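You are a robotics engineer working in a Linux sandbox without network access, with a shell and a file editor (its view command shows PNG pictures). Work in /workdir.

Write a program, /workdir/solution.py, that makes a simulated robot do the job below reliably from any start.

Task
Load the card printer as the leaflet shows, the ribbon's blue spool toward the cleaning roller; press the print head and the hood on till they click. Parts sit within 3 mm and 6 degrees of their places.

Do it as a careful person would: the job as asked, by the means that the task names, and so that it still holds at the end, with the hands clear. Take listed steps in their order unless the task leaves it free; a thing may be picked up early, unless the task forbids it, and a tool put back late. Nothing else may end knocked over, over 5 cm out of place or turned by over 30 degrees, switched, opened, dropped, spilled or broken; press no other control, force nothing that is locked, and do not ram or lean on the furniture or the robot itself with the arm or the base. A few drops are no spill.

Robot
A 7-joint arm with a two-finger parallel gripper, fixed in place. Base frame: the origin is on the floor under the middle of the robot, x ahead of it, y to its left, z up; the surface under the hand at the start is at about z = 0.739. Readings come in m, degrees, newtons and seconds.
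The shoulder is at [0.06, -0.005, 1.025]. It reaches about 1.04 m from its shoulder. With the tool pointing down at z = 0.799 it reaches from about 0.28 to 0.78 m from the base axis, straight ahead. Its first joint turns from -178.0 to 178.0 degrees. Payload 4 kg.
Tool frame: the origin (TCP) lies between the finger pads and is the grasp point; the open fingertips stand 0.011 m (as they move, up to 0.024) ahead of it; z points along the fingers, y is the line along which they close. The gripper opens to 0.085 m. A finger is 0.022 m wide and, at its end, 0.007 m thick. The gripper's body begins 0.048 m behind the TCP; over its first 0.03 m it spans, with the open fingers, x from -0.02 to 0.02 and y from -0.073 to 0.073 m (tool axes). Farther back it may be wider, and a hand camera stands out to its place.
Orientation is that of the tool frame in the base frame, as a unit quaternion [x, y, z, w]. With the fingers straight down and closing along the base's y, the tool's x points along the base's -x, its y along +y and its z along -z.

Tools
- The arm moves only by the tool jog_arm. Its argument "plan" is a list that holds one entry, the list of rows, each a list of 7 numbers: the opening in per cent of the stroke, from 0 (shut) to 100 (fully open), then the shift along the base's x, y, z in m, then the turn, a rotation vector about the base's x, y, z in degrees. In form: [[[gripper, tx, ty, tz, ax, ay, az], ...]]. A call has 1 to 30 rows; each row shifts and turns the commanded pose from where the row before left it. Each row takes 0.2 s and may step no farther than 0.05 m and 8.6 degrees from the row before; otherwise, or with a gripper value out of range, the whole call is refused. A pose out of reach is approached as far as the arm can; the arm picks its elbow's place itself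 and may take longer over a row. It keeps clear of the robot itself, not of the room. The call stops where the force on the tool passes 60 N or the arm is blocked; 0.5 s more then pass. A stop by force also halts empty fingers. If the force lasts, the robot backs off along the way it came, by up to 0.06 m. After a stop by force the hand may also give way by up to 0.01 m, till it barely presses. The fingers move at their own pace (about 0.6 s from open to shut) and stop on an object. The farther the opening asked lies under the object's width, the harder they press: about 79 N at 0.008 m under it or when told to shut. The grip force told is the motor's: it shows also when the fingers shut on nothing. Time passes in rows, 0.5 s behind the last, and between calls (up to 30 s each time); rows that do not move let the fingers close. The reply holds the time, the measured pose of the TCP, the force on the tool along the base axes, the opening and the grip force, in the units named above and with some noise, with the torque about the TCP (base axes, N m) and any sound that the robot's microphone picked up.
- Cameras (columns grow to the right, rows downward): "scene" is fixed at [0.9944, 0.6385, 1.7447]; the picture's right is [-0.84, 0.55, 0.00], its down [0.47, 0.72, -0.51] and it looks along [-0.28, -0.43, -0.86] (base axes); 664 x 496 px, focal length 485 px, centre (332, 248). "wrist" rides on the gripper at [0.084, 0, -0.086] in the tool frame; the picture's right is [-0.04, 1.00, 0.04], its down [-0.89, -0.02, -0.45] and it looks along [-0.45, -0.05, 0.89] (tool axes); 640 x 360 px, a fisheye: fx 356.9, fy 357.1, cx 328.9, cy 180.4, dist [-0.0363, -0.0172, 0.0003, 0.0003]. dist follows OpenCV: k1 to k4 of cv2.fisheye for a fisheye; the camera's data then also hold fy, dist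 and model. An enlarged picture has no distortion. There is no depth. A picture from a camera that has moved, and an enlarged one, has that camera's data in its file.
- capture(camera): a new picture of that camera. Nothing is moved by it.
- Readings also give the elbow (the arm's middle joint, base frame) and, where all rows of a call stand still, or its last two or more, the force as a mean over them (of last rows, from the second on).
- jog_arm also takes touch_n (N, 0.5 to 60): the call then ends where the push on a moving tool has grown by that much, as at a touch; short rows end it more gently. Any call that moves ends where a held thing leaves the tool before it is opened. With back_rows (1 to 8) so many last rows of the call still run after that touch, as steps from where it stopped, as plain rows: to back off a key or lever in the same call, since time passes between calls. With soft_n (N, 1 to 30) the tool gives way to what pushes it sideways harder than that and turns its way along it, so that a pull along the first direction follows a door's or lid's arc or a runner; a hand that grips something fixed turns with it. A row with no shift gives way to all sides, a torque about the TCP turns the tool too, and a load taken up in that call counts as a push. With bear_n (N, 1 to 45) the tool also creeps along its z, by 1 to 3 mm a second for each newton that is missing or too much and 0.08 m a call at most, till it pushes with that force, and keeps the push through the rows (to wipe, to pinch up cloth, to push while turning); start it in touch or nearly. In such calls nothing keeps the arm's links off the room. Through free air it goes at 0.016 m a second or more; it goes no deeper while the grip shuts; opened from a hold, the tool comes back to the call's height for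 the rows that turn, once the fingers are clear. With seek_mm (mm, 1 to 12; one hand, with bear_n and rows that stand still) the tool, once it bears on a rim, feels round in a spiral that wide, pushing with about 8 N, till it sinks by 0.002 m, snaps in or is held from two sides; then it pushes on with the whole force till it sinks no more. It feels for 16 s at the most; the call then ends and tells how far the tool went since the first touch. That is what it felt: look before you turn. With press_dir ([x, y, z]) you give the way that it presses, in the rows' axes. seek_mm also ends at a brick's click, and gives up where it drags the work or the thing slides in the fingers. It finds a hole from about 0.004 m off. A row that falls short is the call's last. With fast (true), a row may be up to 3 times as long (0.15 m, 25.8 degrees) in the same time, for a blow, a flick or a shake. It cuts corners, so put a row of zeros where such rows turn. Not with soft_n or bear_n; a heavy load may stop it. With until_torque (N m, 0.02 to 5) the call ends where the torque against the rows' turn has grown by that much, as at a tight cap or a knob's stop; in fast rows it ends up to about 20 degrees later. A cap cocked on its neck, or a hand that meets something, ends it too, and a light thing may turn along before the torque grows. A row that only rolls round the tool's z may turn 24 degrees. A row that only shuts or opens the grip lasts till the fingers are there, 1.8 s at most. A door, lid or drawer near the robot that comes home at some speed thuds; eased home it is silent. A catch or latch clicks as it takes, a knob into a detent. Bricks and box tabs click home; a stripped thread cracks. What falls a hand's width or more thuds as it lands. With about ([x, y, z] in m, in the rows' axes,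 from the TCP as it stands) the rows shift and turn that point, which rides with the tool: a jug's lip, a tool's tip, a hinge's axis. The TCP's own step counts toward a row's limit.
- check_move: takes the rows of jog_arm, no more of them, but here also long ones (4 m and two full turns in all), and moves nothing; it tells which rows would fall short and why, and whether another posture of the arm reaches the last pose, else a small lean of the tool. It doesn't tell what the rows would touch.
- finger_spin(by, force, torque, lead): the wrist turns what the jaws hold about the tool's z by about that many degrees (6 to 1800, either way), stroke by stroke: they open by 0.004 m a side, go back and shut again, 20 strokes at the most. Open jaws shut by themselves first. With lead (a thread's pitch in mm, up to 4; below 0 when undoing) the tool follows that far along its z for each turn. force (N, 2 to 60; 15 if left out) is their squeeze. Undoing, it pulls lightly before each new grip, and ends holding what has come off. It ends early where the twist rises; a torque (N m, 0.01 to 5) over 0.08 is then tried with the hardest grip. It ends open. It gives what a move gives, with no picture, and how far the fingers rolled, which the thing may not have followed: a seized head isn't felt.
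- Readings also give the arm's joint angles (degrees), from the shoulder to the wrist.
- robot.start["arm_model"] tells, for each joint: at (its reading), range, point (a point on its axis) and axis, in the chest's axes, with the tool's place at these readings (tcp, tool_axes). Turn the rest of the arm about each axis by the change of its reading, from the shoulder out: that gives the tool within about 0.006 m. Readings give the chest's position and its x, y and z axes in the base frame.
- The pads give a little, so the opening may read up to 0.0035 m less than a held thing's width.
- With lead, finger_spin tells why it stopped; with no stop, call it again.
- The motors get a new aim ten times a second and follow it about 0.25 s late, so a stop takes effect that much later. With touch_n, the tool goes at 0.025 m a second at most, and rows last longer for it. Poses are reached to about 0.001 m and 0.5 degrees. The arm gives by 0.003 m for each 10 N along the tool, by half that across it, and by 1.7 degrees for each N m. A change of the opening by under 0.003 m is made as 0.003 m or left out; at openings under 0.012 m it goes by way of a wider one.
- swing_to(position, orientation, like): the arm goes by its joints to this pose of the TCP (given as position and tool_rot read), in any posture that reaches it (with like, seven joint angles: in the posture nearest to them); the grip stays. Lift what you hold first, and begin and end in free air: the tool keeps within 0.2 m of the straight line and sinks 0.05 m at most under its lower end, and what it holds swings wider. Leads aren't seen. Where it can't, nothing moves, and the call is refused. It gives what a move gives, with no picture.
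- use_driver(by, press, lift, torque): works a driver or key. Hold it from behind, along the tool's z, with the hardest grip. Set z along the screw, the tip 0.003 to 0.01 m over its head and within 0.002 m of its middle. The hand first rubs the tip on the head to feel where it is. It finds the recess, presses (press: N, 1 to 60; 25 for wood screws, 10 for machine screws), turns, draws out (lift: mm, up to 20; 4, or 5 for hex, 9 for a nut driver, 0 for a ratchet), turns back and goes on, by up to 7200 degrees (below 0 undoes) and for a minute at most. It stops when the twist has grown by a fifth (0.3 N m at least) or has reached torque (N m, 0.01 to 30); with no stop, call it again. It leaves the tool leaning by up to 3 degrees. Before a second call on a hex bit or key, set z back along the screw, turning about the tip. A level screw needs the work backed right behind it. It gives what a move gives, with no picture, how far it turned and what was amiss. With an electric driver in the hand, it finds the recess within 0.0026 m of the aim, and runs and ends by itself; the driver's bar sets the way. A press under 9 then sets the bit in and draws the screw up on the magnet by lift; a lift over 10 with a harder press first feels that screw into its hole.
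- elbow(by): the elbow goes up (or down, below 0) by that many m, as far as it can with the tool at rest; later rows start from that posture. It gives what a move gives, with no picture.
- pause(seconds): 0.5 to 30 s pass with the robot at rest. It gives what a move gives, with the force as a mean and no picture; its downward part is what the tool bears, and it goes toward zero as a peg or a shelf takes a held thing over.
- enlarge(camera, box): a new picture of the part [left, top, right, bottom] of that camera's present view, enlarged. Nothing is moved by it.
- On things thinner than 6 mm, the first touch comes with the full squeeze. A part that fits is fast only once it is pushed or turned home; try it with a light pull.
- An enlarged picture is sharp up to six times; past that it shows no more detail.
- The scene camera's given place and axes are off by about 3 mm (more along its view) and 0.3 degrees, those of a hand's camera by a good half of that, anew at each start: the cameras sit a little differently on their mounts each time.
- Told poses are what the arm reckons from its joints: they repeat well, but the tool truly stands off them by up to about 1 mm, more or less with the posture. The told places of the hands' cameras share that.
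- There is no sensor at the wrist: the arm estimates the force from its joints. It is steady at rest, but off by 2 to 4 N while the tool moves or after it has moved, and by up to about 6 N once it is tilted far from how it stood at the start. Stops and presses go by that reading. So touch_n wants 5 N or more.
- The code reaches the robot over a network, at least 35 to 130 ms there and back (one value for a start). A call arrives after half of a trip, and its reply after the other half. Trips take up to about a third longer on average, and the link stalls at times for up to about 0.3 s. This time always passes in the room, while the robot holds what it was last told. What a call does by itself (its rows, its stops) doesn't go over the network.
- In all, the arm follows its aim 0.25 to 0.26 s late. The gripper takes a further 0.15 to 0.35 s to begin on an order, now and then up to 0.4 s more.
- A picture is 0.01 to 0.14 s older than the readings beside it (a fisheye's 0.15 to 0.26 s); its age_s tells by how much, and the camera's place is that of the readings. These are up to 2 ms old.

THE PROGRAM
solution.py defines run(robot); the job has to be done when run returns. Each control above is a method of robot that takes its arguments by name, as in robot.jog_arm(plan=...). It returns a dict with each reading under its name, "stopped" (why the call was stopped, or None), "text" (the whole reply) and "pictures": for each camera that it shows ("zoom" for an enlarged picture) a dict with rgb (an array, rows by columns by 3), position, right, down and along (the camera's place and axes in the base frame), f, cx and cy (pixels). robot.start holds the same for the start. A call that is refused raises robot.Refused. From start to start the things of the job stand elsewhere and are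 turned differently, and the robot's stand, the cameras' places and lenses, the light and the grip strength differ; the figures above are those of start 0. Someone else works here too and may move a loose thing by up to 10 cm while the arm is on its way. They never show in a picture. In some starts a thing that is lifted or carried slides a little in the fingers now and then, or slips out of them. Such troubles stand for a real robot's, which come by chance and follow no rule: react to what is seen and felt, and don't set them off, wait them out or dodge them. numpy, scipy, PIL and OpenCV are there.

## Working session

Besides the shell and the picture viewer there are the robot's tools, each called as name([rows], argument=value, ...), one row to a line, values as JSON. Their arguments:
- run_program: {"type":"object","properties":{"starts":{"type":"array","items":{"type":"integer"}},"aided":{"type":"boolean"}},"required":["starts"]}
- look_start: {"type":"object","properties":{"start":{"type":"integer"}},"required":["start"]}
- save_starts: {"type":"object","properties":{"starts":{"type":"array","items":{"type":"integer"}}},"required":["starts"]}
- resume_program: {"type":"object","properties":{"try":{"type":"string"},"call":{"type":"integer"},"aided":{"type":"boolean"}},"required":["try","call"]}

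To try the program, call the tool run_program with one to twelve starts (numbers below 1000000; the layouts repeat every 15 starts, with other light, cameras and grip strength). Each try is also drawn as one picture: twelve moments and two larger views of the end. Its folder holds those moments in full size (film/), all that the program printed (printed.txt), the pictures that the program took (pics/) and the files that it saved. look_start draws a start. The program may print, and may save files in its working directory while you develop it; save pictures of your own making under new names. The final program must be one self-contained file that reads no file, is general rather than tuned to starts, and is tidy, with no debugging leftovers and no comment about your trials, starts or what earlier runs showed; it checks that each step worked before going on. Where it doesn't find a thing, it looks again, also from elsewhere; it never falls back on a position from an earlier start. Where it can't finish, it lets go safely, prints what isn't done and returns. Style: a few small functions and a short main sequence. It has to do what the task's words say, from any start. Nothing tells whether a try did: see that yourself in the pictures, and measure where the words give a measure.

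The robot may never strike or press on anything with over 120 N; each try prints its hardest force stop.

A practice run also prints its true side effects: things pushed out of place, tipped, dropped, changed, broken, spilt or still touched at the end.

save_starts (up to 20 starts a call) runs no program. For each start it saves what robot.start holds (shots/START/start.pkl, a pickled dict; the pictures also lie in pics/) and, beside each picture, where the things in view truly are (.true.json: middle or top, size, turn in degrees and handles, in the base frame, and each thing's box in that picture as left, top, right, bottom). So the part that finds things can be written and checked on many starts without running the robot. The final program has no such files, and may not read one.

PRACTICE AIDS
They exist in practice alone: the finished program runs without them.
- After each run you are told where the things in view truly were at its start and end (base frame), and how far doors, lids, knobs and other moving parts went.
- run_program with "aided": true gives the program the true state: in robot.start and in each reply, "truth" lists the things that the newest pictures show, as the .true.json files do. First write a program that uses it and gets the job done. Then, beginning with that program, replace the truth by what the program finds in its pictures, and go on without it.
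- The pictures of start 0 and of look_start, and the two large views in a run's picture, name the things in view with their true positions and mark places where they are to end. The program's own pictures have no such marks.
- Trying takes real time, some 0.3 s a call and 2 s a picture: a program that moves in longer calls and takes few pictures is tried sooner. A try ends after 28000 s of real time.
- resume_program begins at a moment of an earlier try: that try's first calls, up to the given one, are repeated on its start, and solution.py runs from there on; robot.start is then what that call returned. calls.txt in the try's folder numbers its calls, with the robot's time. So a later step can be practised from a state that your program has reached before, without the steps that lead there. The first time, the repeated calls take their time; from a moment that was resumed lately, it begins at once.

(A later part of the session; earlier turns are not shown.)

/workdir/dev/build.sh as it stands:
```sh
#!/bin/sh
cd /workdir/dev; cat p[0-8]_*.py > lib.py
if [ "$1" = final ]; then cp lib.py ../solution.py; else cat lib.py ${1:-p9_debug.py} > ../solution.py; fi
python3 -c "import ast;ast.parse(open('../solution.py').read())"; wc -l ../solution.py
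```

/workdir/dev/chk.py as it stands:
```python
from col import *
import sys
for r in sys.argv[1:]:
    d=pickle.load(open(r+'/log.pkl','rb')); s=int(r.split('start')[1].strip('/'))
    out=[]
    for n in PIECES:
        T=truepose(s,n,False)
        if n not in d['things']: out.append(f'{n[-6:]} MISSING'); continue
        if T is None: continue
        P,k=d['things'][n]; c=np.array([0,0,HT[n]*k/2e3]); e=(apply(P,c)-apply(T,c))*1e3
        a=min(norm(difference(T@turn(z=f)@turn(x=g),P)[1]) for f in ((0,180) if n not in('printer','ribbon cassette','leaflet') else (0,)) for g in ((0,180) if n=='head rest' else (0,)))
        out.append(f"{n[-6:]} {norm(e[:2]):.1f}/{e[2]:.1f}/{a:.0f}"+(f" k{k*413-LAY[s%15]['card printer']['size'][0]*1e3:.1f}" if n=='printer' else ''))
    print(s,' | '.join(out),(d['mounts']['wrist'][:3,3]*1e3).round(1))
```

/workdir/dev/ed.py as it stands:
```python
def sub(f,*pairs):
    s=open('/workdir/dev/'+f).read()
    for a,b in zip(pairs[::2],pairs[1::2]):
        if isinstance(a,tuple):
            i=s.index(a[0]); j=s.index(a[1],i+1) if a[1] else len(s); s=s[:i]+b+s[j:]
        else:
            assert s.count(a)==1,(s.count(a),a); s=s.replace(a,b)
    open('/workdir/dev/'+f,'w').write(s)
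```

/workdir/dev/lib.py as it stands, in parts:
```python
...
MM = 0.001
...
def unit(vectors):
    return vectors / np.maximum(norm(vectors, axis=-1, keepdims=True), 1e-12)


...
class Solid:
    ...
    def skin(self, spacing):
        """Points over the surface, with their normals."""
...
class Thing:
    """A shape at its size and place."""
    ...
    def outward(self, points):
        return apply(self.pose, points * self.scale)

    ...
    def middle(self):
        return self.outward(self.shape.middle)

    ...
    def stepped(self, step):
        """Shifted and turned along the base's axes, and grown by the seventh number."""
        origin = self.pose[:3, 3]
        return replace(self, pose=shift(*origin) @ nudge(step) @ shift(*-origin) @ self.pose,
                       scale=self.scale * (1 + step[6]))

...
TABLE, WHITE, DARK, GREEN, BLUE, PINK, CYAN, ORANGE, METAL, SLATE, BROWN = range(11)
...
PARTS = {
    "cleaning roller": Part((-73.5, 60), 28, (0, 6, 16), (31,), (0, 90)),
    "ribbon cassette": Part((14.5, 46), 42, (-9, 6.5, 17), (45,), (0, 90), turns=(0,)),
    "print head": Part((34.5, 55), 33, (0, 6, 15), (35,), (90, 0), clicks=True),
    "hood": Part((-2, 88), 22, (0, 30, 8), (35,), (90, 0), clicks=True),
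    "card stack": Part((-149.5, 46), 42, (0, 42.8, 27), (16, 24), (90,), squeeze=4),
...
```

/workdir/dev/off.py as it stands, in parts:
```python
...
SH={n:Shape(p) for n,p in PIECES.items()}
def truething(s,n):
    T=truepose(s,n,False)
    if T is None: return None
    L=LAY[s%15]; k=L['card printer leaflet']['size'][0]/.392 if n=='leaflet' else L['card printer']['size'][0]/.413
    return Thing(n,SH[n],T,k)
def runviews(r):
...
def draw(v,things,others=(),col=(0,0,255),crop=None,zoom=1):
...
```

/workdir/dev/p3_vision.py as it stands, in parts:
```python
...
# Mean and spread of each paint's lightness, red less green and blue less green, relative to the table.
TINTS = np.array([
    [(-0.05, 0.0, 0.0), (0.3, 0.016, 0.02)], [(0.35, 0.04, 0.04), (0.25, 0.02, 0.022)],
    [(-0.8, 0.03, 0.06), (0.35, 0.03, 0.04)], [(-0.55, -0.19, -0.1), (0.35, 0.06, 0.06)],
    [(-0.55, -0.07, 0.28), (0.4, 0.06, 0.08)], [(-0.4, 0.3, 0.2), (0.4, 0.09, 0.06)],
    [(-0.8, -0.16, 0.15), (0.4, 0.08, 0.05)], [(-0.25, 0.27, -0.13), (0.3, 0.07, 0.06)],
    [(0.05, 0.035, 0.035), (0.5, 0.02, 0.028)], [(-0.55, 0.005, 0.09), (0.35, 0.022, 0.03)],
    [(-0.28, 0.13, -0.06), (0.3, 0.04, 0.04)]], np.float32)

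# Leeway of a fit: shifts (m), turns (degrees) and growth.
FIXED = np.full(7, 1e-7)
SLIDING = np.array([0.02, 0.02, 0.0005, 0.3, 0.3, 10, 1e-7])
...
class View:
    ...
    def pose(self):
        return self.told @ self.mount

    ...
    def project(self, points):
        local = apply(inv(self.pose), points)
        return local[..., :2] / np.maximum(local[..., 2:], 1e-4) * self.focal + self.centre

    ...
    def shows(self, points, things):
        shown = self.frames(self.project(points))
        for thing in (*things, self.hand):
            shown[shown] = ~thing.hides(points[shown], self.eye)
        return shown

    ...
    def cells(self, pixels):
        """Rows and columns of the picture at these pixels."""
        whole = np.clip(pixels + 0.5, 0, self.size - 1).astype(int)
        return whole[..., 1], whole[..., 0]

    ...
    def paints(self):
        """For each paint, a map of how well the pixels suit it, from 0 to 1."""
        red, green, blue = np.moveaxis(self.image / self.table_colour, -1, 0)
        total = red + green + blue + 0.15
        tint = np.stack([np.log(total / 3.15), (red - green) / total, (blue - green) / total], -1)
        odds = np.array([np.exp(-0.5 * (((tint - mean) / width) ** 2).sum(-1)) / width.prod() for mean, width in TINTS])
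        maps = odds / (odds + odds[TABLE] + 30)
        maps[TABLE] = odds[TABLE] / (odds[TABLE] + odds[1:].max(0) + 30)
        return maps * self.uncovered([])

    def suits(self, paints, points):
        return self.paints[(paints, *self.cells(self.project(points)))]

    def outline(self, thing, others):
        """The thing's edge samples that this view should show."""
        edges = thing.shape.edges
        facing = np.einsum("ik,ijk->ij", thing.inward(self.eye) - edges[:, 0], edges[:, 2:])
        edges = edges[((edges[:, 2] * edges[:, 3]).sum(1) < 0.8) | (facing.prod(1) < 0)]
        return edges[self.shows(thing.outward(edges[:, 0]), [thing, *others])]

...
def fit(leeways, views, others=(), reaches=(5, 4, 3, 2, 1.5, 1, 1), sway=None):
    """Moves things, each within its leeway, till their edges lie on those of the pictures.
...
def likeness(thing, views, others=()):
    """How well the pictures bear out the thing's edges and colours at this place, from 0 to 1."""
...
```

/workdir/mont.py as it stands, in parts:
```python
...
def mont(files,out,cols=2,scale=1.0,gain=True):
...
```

run_program(starts=[10,12,5])

```text
start 10: the program ran to its end; ended at 91 s after 34 calls; force stops 0; side effects: none; picture: runs/010_start10/film.png
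truly, at the start (base frame, m): cleaning roller middle [0.516, 0.036, 0.76], turned -122.0 degrees; ribbon cassette middle [0.72, 0.749, 0.769], turned 80.0 degrees; blank card stack middle [0.643, -0.138, 0.754], turned 144.0 degrees; card weight middle [0.708, 0.594, 0.749], turned -132.0 degrees; card catcher middle [0.507, 0.236, 0.753], turned 60.0 degrees; print head middle [0.417, -0.12, 0.744], turned 10.0 degrees; printer hood middle [0.42, 0.532, 0.764], turned -109.0 degrees; card printer leaflet middle [0.346, 0.174, 0.862], turned 86.0 degrees; card printer middle [0.699, 0.266, 0.783], turned 64.0 degrees; print head rest middle [0.523, -0.077, 0.744], turned 92.0 degrees
truly, at the end (base frame, m): cleaning roller middle [0.516, 0.036, 0.76], turned -122.0 degrees; ribbon cassette middle [0.72, 0.749, 0.769], turned 80.0 degrees; blank card stack middle [0.643, -0.138, 0.754], turned 144.0 degrees; card weight middle [0.708, 0.594, 0.749], turned -132.0 degrees; card catcher middle [0.507, 0.236, 0.753], turned 60.0 degrees; print head middle [0.417, -0.12, 0.744], turned 10.0 degrees; printer hood middle [0.42, 0.532, 0.764], turned -109.0 degrees; card printer middle [0.699, 0.266, 0.783], turned 64.0 degrees; card printer leaflet middle [0.346, 0.174, 0.862], turned 86.0 degrees; print head rest middle [0.523, -0.077, 0.744], turned 92.0 degrees
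10 76 [ 0.21  1.03 -0.28  0.97] [0.07 1.   0.  ]

start 12: the program ran to its end; ended at 89 s after 34 calls; force stops 0; side effects: none; picture: runs/010_start12/film.png
truly, at the start (base frame, m): cleaning roller middle [0.464, 0.076, 0.772], turned -83.0 degrees; ribbon cassette middle [0.791, -0.339, 0.78], turned -74.0 degrees; blank card stack middle [0.636, -0.388, 0.767], turned -18.0 degrees; card weight middle [0.457, 0.293, 0.762], turned 5.0 degrees; card catcher middle [0.68, 0.162, 0.766], turned 34.0 degrees; print head middle [0.734, 0.366, 0.758], turned 13.0 degrees; printer hood middle [0.476, -0.522, 0.776], turned 180.0 degrees
truly, at the end (base frame, m): cleaning roller middle [0.464, 0.076, 0.772], turned -83.0 degrees; ribbon cassette middle [0.791, -0.339, 0.78], turned -74.0 degrees; blank card stack middle [0.636, -0.388, 0.767], turned -18.0 degrees; card weight middle [0.457, 0.293, 0.762], turned 5.0 degrees; card catcher middle [0.68, 0.162, 0.766], turned 34.0 degrees; print head middle [0.734, 0.366, 0.758], turned 13.0 degrees; printer hood middle [0.476, -0.522, 0.776], turned 180.0 degrees; card printer middle [0.61, -0.126, 0.793], turned -95.0 degrees; card printer leaflet middle [0.913, 0.017, 0.879], turned -89.0 degrees
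9 76 [ 0.2   1.03 -0.73  0.55] [-0.02  1.    0.  ]

start 5: the program ran to its end; ended at 92 s after 34 calls; force stops 0; side effects: none; picture: runs/010_start5/film.png
truly, at the start (base frame, m): cleaning roller middle [0.763, -0.07, 0.759], turned 40.0 degrees; ribbon cassette middle [0.421, 0.407, 0.767], turned -94.0 degrees; blank card stack middle [0.601, -0.111, 0.754], turned 138.0 degrees; card weight middle [0.472, 0.199, 0.749], turned 99.0 degrees; card catcher middle [0.555, 0.444, 0.753], turned -176.0 degrees; print head middle [0.463, -0.028, 0.744], turned 29.0 degrees; printer hood middle [0.466, 0.612, 0.763], turned -23.0 degrees; card printer leaflet middle [0.307, 0.05, 0.877], turned 88.0 degrees
truly, at the end (base frame, m): cleaning roller middle [0.763, -0.07, 0.759], turned 40.0 degrees; ribbon cassette middle [0.421, 0.407, 0.767], turned -94.0 degrees; blank card stack middle [0.601, -0.111, 0.754], turned 138.0 degrees; card weight middle [0.472, 0.199, 0.749], turned 99.0 degrees; card catcher middle [0.555, 0.444, 0.753], turned -176.0 degrees; print head middle [0.463, -0.028, 0.744], turned 29.0 degrees; printer hood middle [0.466, 0.612, 0.763], turned -23.0 degrees; card printer middle [0.669, 0.149, 0.781], turned 58.0 degrees; card printer leaflet middle [0.307, 0.05, 0.877], turned 88.0 degrees; print head rest middle [0.539, -0.169, 0.744], turned 49.0 degrees
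10 60 [ 0.25  1.01 -0.46  0.78] [0. 1. 0.]
```

```bash
cd /workdir/dev; python3 chk.py ../runs/010*
```

```text
10 rinter 0.6/0.7/0 k-0.2 | eaflet 3.7/17.2/0 | d rest 0.3/0.4/0 | roller 0.3/0.6/1 | ssette 7.6/-0.2/0 | t head 0.5/0.2/0 | hood 0.3/0.7/1 |  stack 1.0/0.6/1 | weight 2.0/0.5/0 | atcher 0.8/0.5/0 [ 1.1 -0.4  1.8]
12 rinter 0.9/0.6/0 k-0.8 | d rest 0.5/0.3/0 | roller 0.2/0.5/0 | ssette 1.4/-0.2/1 | t head 1.9/-0.5/0 | hood 10.2/0.4/0 |  stack 0.8/-0.0/0 | weight 0.7/0.3/3 | atcher MISSING [-0.7  0.6 -1.5]
5 rinter 0.7/-0.5/0 k0.4 | eaflet 5.1/-4.1/0 | d rest 0.7/-0.2/0 | roller 0.4/0.0/0 | ssette 0.8/-0.6/0 | t head 0.3/-0.4/0 | hood 0.6/-0.2/1 |  stack 0.1/-0.7/0 | weight 0.3/-0.4/3 | atcher 1.2/-0.4/1 [-2.8 -0.6  0.9]
```

```bash
cd /workdir/dev && cat > t2.py <<'E'
from off import *
ims=[]
for r,n in (('010_start10','ribbon cassette'),('010_start12','hood'),('010_start12','card catcher'),('010_start10','leaflet')):
    s,d,V=runviews(r)
    for v in V: v.mount=d['mounts'][v.camera]
    views=V[2:5]; TH={m:Thing(m,SH[m],*d['things'][m]) for m in d['things']}; oth=[t for m,t in TH.items() if m!=n]
    t=truething(s,n); print(n,'true',[round(likeness(t,[v],oth),2) for v in views],'found',n in TH and [round(likeness(TH[n],[v],oth),2) for v in views])
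    for v in views+V[5:6]*(n=='leaflet'):
        if v.shows(t.middle[None],[])[0] or n=='leaflet': ims.append(draw(v,[TH.get(n,t)],crop=80 if n!='leaflet' else 240,zoom=2 if n!='leaflet' else 2/3))
mont(ims,'/tmp/a.png',4,1,False)
E
python3 t2.py
```

```text
ribbon cassette true [np.float64(0.0), np.float64(0.42), np.float64(0.46)] found [np.float64(0.0), np.float64(0.4), np.float64(0.32)]
hood true [np.float64(0.72), np.float64(0.54), np.float64(0.0)] found [np.float64(0.53), np.float64(0.54), np.float64(0.0)]
card catcher true [np.float64(0.0), np.float64(0.42), np.float64(0.48)] found False
leaflet true [np.float64(0.61), np.float64(0.57), np.float64(0.52)] found [np.float64(0.46), np.float64(0.58), np.float64(0.42)]
```

View /tmp/a.png

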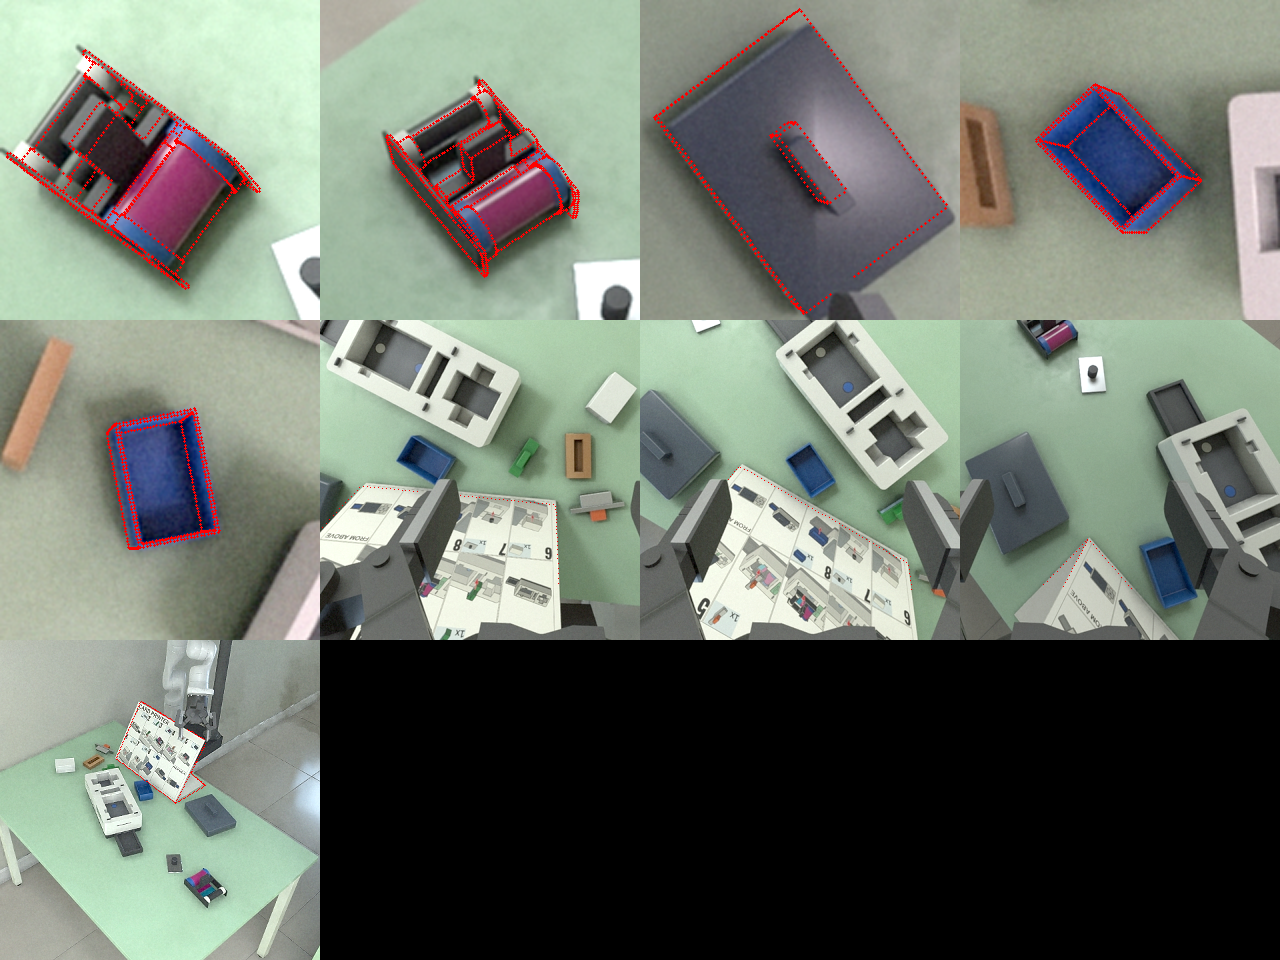

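```bash
cd /workdir/dev && cat > tint.py <<'E'
from off import *
acc={}
for r in sys.argv[1:]:
    s,d,V=runviews(r)
    for v in V: v.mount=d['mounts'][v.camera]
    TH={n:truething(s,n) for n in SH}; TH={n:t for n,t in TH.items() if t}
    print(r,V[2].table_colour)
    for n,t in TH.items():
        for k in set(t.shape.paints):
            F=[];S=[]
            for v in V[2:5]:
                m=(t.shape.paints==k)&(t.shape.normals@t.pose[2,:3]>.3); P=t.outward(t.shape.skin[m]); P=P[v.shows(P,TH.values())]
                c=v.image[v.cells(v.project(P))]/v.table_colour; tt=c.sum(1)+.15
                F.append(np.c_[np.log(tt/3.15),(c[:,0]-c[:,1])/tt,(c[:,2]-c[:,1])/tt]); S.append(v.suits(k,P))
            F=np.concatenate(F)
            if len(F)>10: acc.setdefault((k,n),[]).append(np.r_[np.median(F,0),np.concatenate(S).mean()])
np.set_printoptions(precision=2)
for key in sorted(acc):
    a=np.array(acc[key]); print(key[0],key[1][-8:].ljust(8),*(a if len(a)<4 else (a.min(0),np.median(a,0),a.max(0))))
E
python3 tint.py 010_start10 010_start12 010_start5
```

```text
010_start10 [ 82.1027 104.6483  81.2609]
010_start12 [71.9669 76.6733 64.7811]
010_start5 [81.7677 85.6748 64.9356]
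1 rd stack [0.35 0.06 0.05 0.99] [0.65 0.05 0.06 0.99] [0.45 0.04 0.05 0.99]
1 leaflet  [0.26 0.07 0.05 0.91] [0.26 0.04 0.05 0.89]
1 printer  [0.33 0.07 0.05 0.95] [0.39 0.05 0.06 0.97] [0.37 0.04 0.06 0.95]
1 cassette [0.26 0.06 0.05 0.9 ] [0.42 0.04 0.06 0.93] [0.31 0.04 0.05 0.91]
2 d weight [-0.44  0.05  0.08  0.83] [-0.97  0.03  0.06  0.94] [-0.88  0.03  0.06  0.94]
2 printer  [-0.76  0.05  0.07  0.88] [-0.82  0.04  0.07  0.92] [-0.81  0.03  0.07  0.89]
2 cassette [-0.57  0.04  0.06  0.75] [-0.84  0.02  0.08  0.74] [-1.09  0.03  0.07  0.8 ]
3 g roller [-0.88 -0.2  -0.17  0.81] [-0.55 -0.14 -0.07  0.83] [-0.61 -0.22 -0.19  0.64]
4  catcher [-1.08 -0.08  0.28  0.7 ] [-0.98 -0.07  0.34  0.72] [-0.65 -0.09  0.27  0.73]
4 cassette [-0.57 -0.02  0.24  0.75] [-0.41 -0.06  0.29  0.83] [-0.39 -0.08  0.33  0.77]
5 cassette [-0.58  0.34  0.18  0.7 ] [-0.46  0.37  0.23  0.73] [-0.48  0.43  0.21  0.51]
6 cassette [-2.14  0.14  0.09  0.02] [-0.74 -0.23  0.18  0.85] [-1.42 -0.23  0.17  0.69]
7 int head [-0.44  0.39 -0.06  0.73] [-0.39  0.36 -0.08  0.83] [-0.4   0.33 -0.17  0.91]
8 d weight [0.72 0.06 0.08 0.85] [-0.2   0.04  0.03  0.95] [-0.34  0.03  0.04  0.92]
8 g roller [-0.58 -0.03  0.07  0.13] [-0.28 -0.08  0.04  0.  ] [-1.04 -0.13 -0.08  0.  ]
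8 int head [-0.19  0.06  0.05  0.95] [-0.08  0.04  0.05  0.95] [-0.05  0.03  0.04  0.94]
9 hood     [-0.8   0.02  0.1   0.98] [-0.44  0.02  0.11  0.93] [-0.73 -0.    0.1   0.96]
10 ead rest [-0.44  0.2  -0.06  0.75] [-0.24  0.16 -0.04  0.98] [-0.31  0.16 -0.04  0.81]
```

```bash
cd /workdir/dev && python3 - <<'E'
from ed import sub
sub('p3_vision.py',('TINTS = np.array([','# Leeway of a fit'),'''TINTS = np.array([
    [(-0.1, 0.0, 0.0), (0.35, 0.016, 0.02)], [(0.38, 0.05, 0.05), (0.22, 0.02, 0.022)],
    [(-0.85, 0.035, 0.065), (0.4, 0.03, 0.035)], [(-0.65, -0.19, -0.13), (0.4, 0.06, 0.07)],
    [(-0.75, -0.07, 0.3), (0.5, 0.06, 0.08)], [(-0.45, 0.36, 0.2), (0.4, 0.1, 0.06)],
    [(-0.95, -0.2, 0.16), (0.45, 0.08, 0.05)], [(-0.35, 0.33, -0.12), (0.3, 0.07, 0.06)],
    [(0.05, 0.04, 0.045), (0.5, 0.02, 0.026)], [(-0.6, 0.01, 0.095), (0.35, 0.022, 0.028)],
    [(-0.32, 0.16, -0.05), (0.3, 0.04, 0.04)]], np.float32)

''','''        maps = odds / (odds + odds[TABLE] + 30)
        maps[TABLE] = odds[TABLE] / (odds[TABLE] + odds[1:].max(0) + 30)
''','''        maps = odds / (odds + odds[TABLE] + odds.max(0) / 30 + 1)
        maps[TABLE] = odds[TABLE] / (odds[TABLE] + odds[1:].max(0) + 10)
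''')
E
./build.sh; cat > t3.py <<'E'
from off import *
def lk(thing,views,others,s0,side):
    E=[np.zeros(10)];C=[np.zeros(5)]
    for v in views:
        o=v.outline(thing,others)
        if len(o):
            p=thing.outward(o[:,0]); px=v.project(p); al=unit(v.project(thing.outward(o[:,0]+MM*o[:,1]))-px); ac=al[:,::-1]*(1,-1)
            g=lambda q: cv2.remap(v.image,q[None].astype(np.float32),None,cv2.INTER_LINEAR)[0]
            w=max(1.5,MM*v.focal/np.median(norm(p-v.eye,axis=1)))
            a,b=g(px+w*ac),g(px-w*ac); sl=norm(a-b,axis=1); sl=np.maximum(sl-norm(g(px+w*al)-g(px-w*al),axis=1)*side,0)
            E.append(sl/(sl+s0))
        pts=thing.outward(thing.shape.skin[:800]); sh=v.shows(pts,[thing,*others])&(thing.shape.normals[:800]@thing.pose[2,:3]>.3)
        C.append(v.suits(thing.shape.paints[:800][sh],pts[sh]))
    return np.concatenate(E).mean()*np.concatenate(C).mean()
rng=np.random.default_rng(0); R=[]
for r in sys.argv[1:]:
    s,d,V=runviews(r)
    for v in V: v.mount=d['mounts'][v.camera]
    views=V[2:5]; oth=[Thing(m,SH[m],*d['things'][m]) for m in('printer','leaflet')]
    for n in PARTS:
        t=truething(s,n); res=[]
        for i in range(16):
            st=np.r_[rng.uniform(-.009,.009,2),0,0,0,rng.uniform(-8,8),0]*(i>0)
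            f=fit({t.stepped(st):SLIDING},views,oth,(9,7,5,4,3,2,1.5,1,1))[0]
            e=abs(f.outward(f.shape.corners)-t.outward(f.shape.corners)).max()
            res.append((e,likeness(f,views,oth),lk(f,views,oth,8,0),lk(f,views,oth,8,1),lk(f,views,oth,20,1)))
        res=np.array(res); ok=res[:,0]<.003; bad=res[:,0]>.005
        g=res[ok,1:].max(0,initial=0); b=res[bad,1:].max(0,initial=0)
        print(s,n[-7:].ljust(7),ok.sum(),g.round(2),(b/g).round(2)); R.append(b/g)
print(np.mean(R,0),np.max(R,0))
E
time python3 t3.py 010_start10 010_start12 010_start5
```

```text
822 ../solution.py
10  roller 11 [0.71 0.58 0.48 0.32] [0.66 0.83 0.74 0.75]
10 assette 4 [0.64 0.63 0.51 0.39] [0.58 0.82 0.7  0.66]
10 nt head 6 [0.75 0.66 0.54 0.41] [0.67 0.83 0.78 0.75]
10 hood    10 [0.68 0.64 0.57 0.4 ] [0.6  0.82 0.76 0.71]
10 d stack 12 [0.83 0.73 0.68 0.55] [0.47 0.82 0.7  0.64]
10  weight 15 [0.81 0.83 0.79 0.73] [0. 0. 0. 0.]
10 catcher 10 [0.61 0.67 0.59 0.44] [0.54 0.79 0.7  0.62]
12  roller 8 [0.62 0.57 0.44 0.31] [0.77 0.87 0.78 0.75]
12 assette 4 [0.67 0.64 0.53 0.39] [0.47 0.7  0.6  0.56]
12 nt head 9 [0.66 0.64 0.5  0.37] [0.55 0.77 0.71 0.66]
12 hood    13 [0.71 0.62 0.56 0.4 ] [0.46 0.81 0.71 0.66]
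12 d stack 15 [0.82 0.81 0.76 0.64] [0.55 0.68 0.57 0.55]
12  weight 12 [0.73 0.6  0.52 0.35] [0.74 0.89 0.86 0.83]
12 catcher 8 [0.67 0.63 0.56 0.39] [0.62 0.87 0.81 0.77]
5  roller 8 [0.73 0.6  0.5  0.37] [0.52 0.72 0.64 0.6 ]
5 assette 5 [0.64 0.61 0.52 0.38] [0.63 0.82 0.76 0.72]
5 nt head 11 [0.76 0.68 0.57 0.45] [0.58 0.84 0.76 0.7 ]
5 hood    12 [0.66 0.62 0.56 0.4 ] [0.69 0.9  0.87 0.83]
5 d stack 14 [0.91 0.81 0.77 0.68] [0. 0. 0. 0.]
5  weight 15 [0.71 0.57 0.47 0.32] [0. 0. 0. 0.]
5 catcher 14 [0.65 0.74 0.68 0.53] [0.62 0.82 0.75 0.69]
[0.5107 0.6941 0.6282 0.592 ] [0.7686 0.902  0.8669 0.8271]
real	0m23.976s
user	0m23.734s
sys	0m0.209s
```

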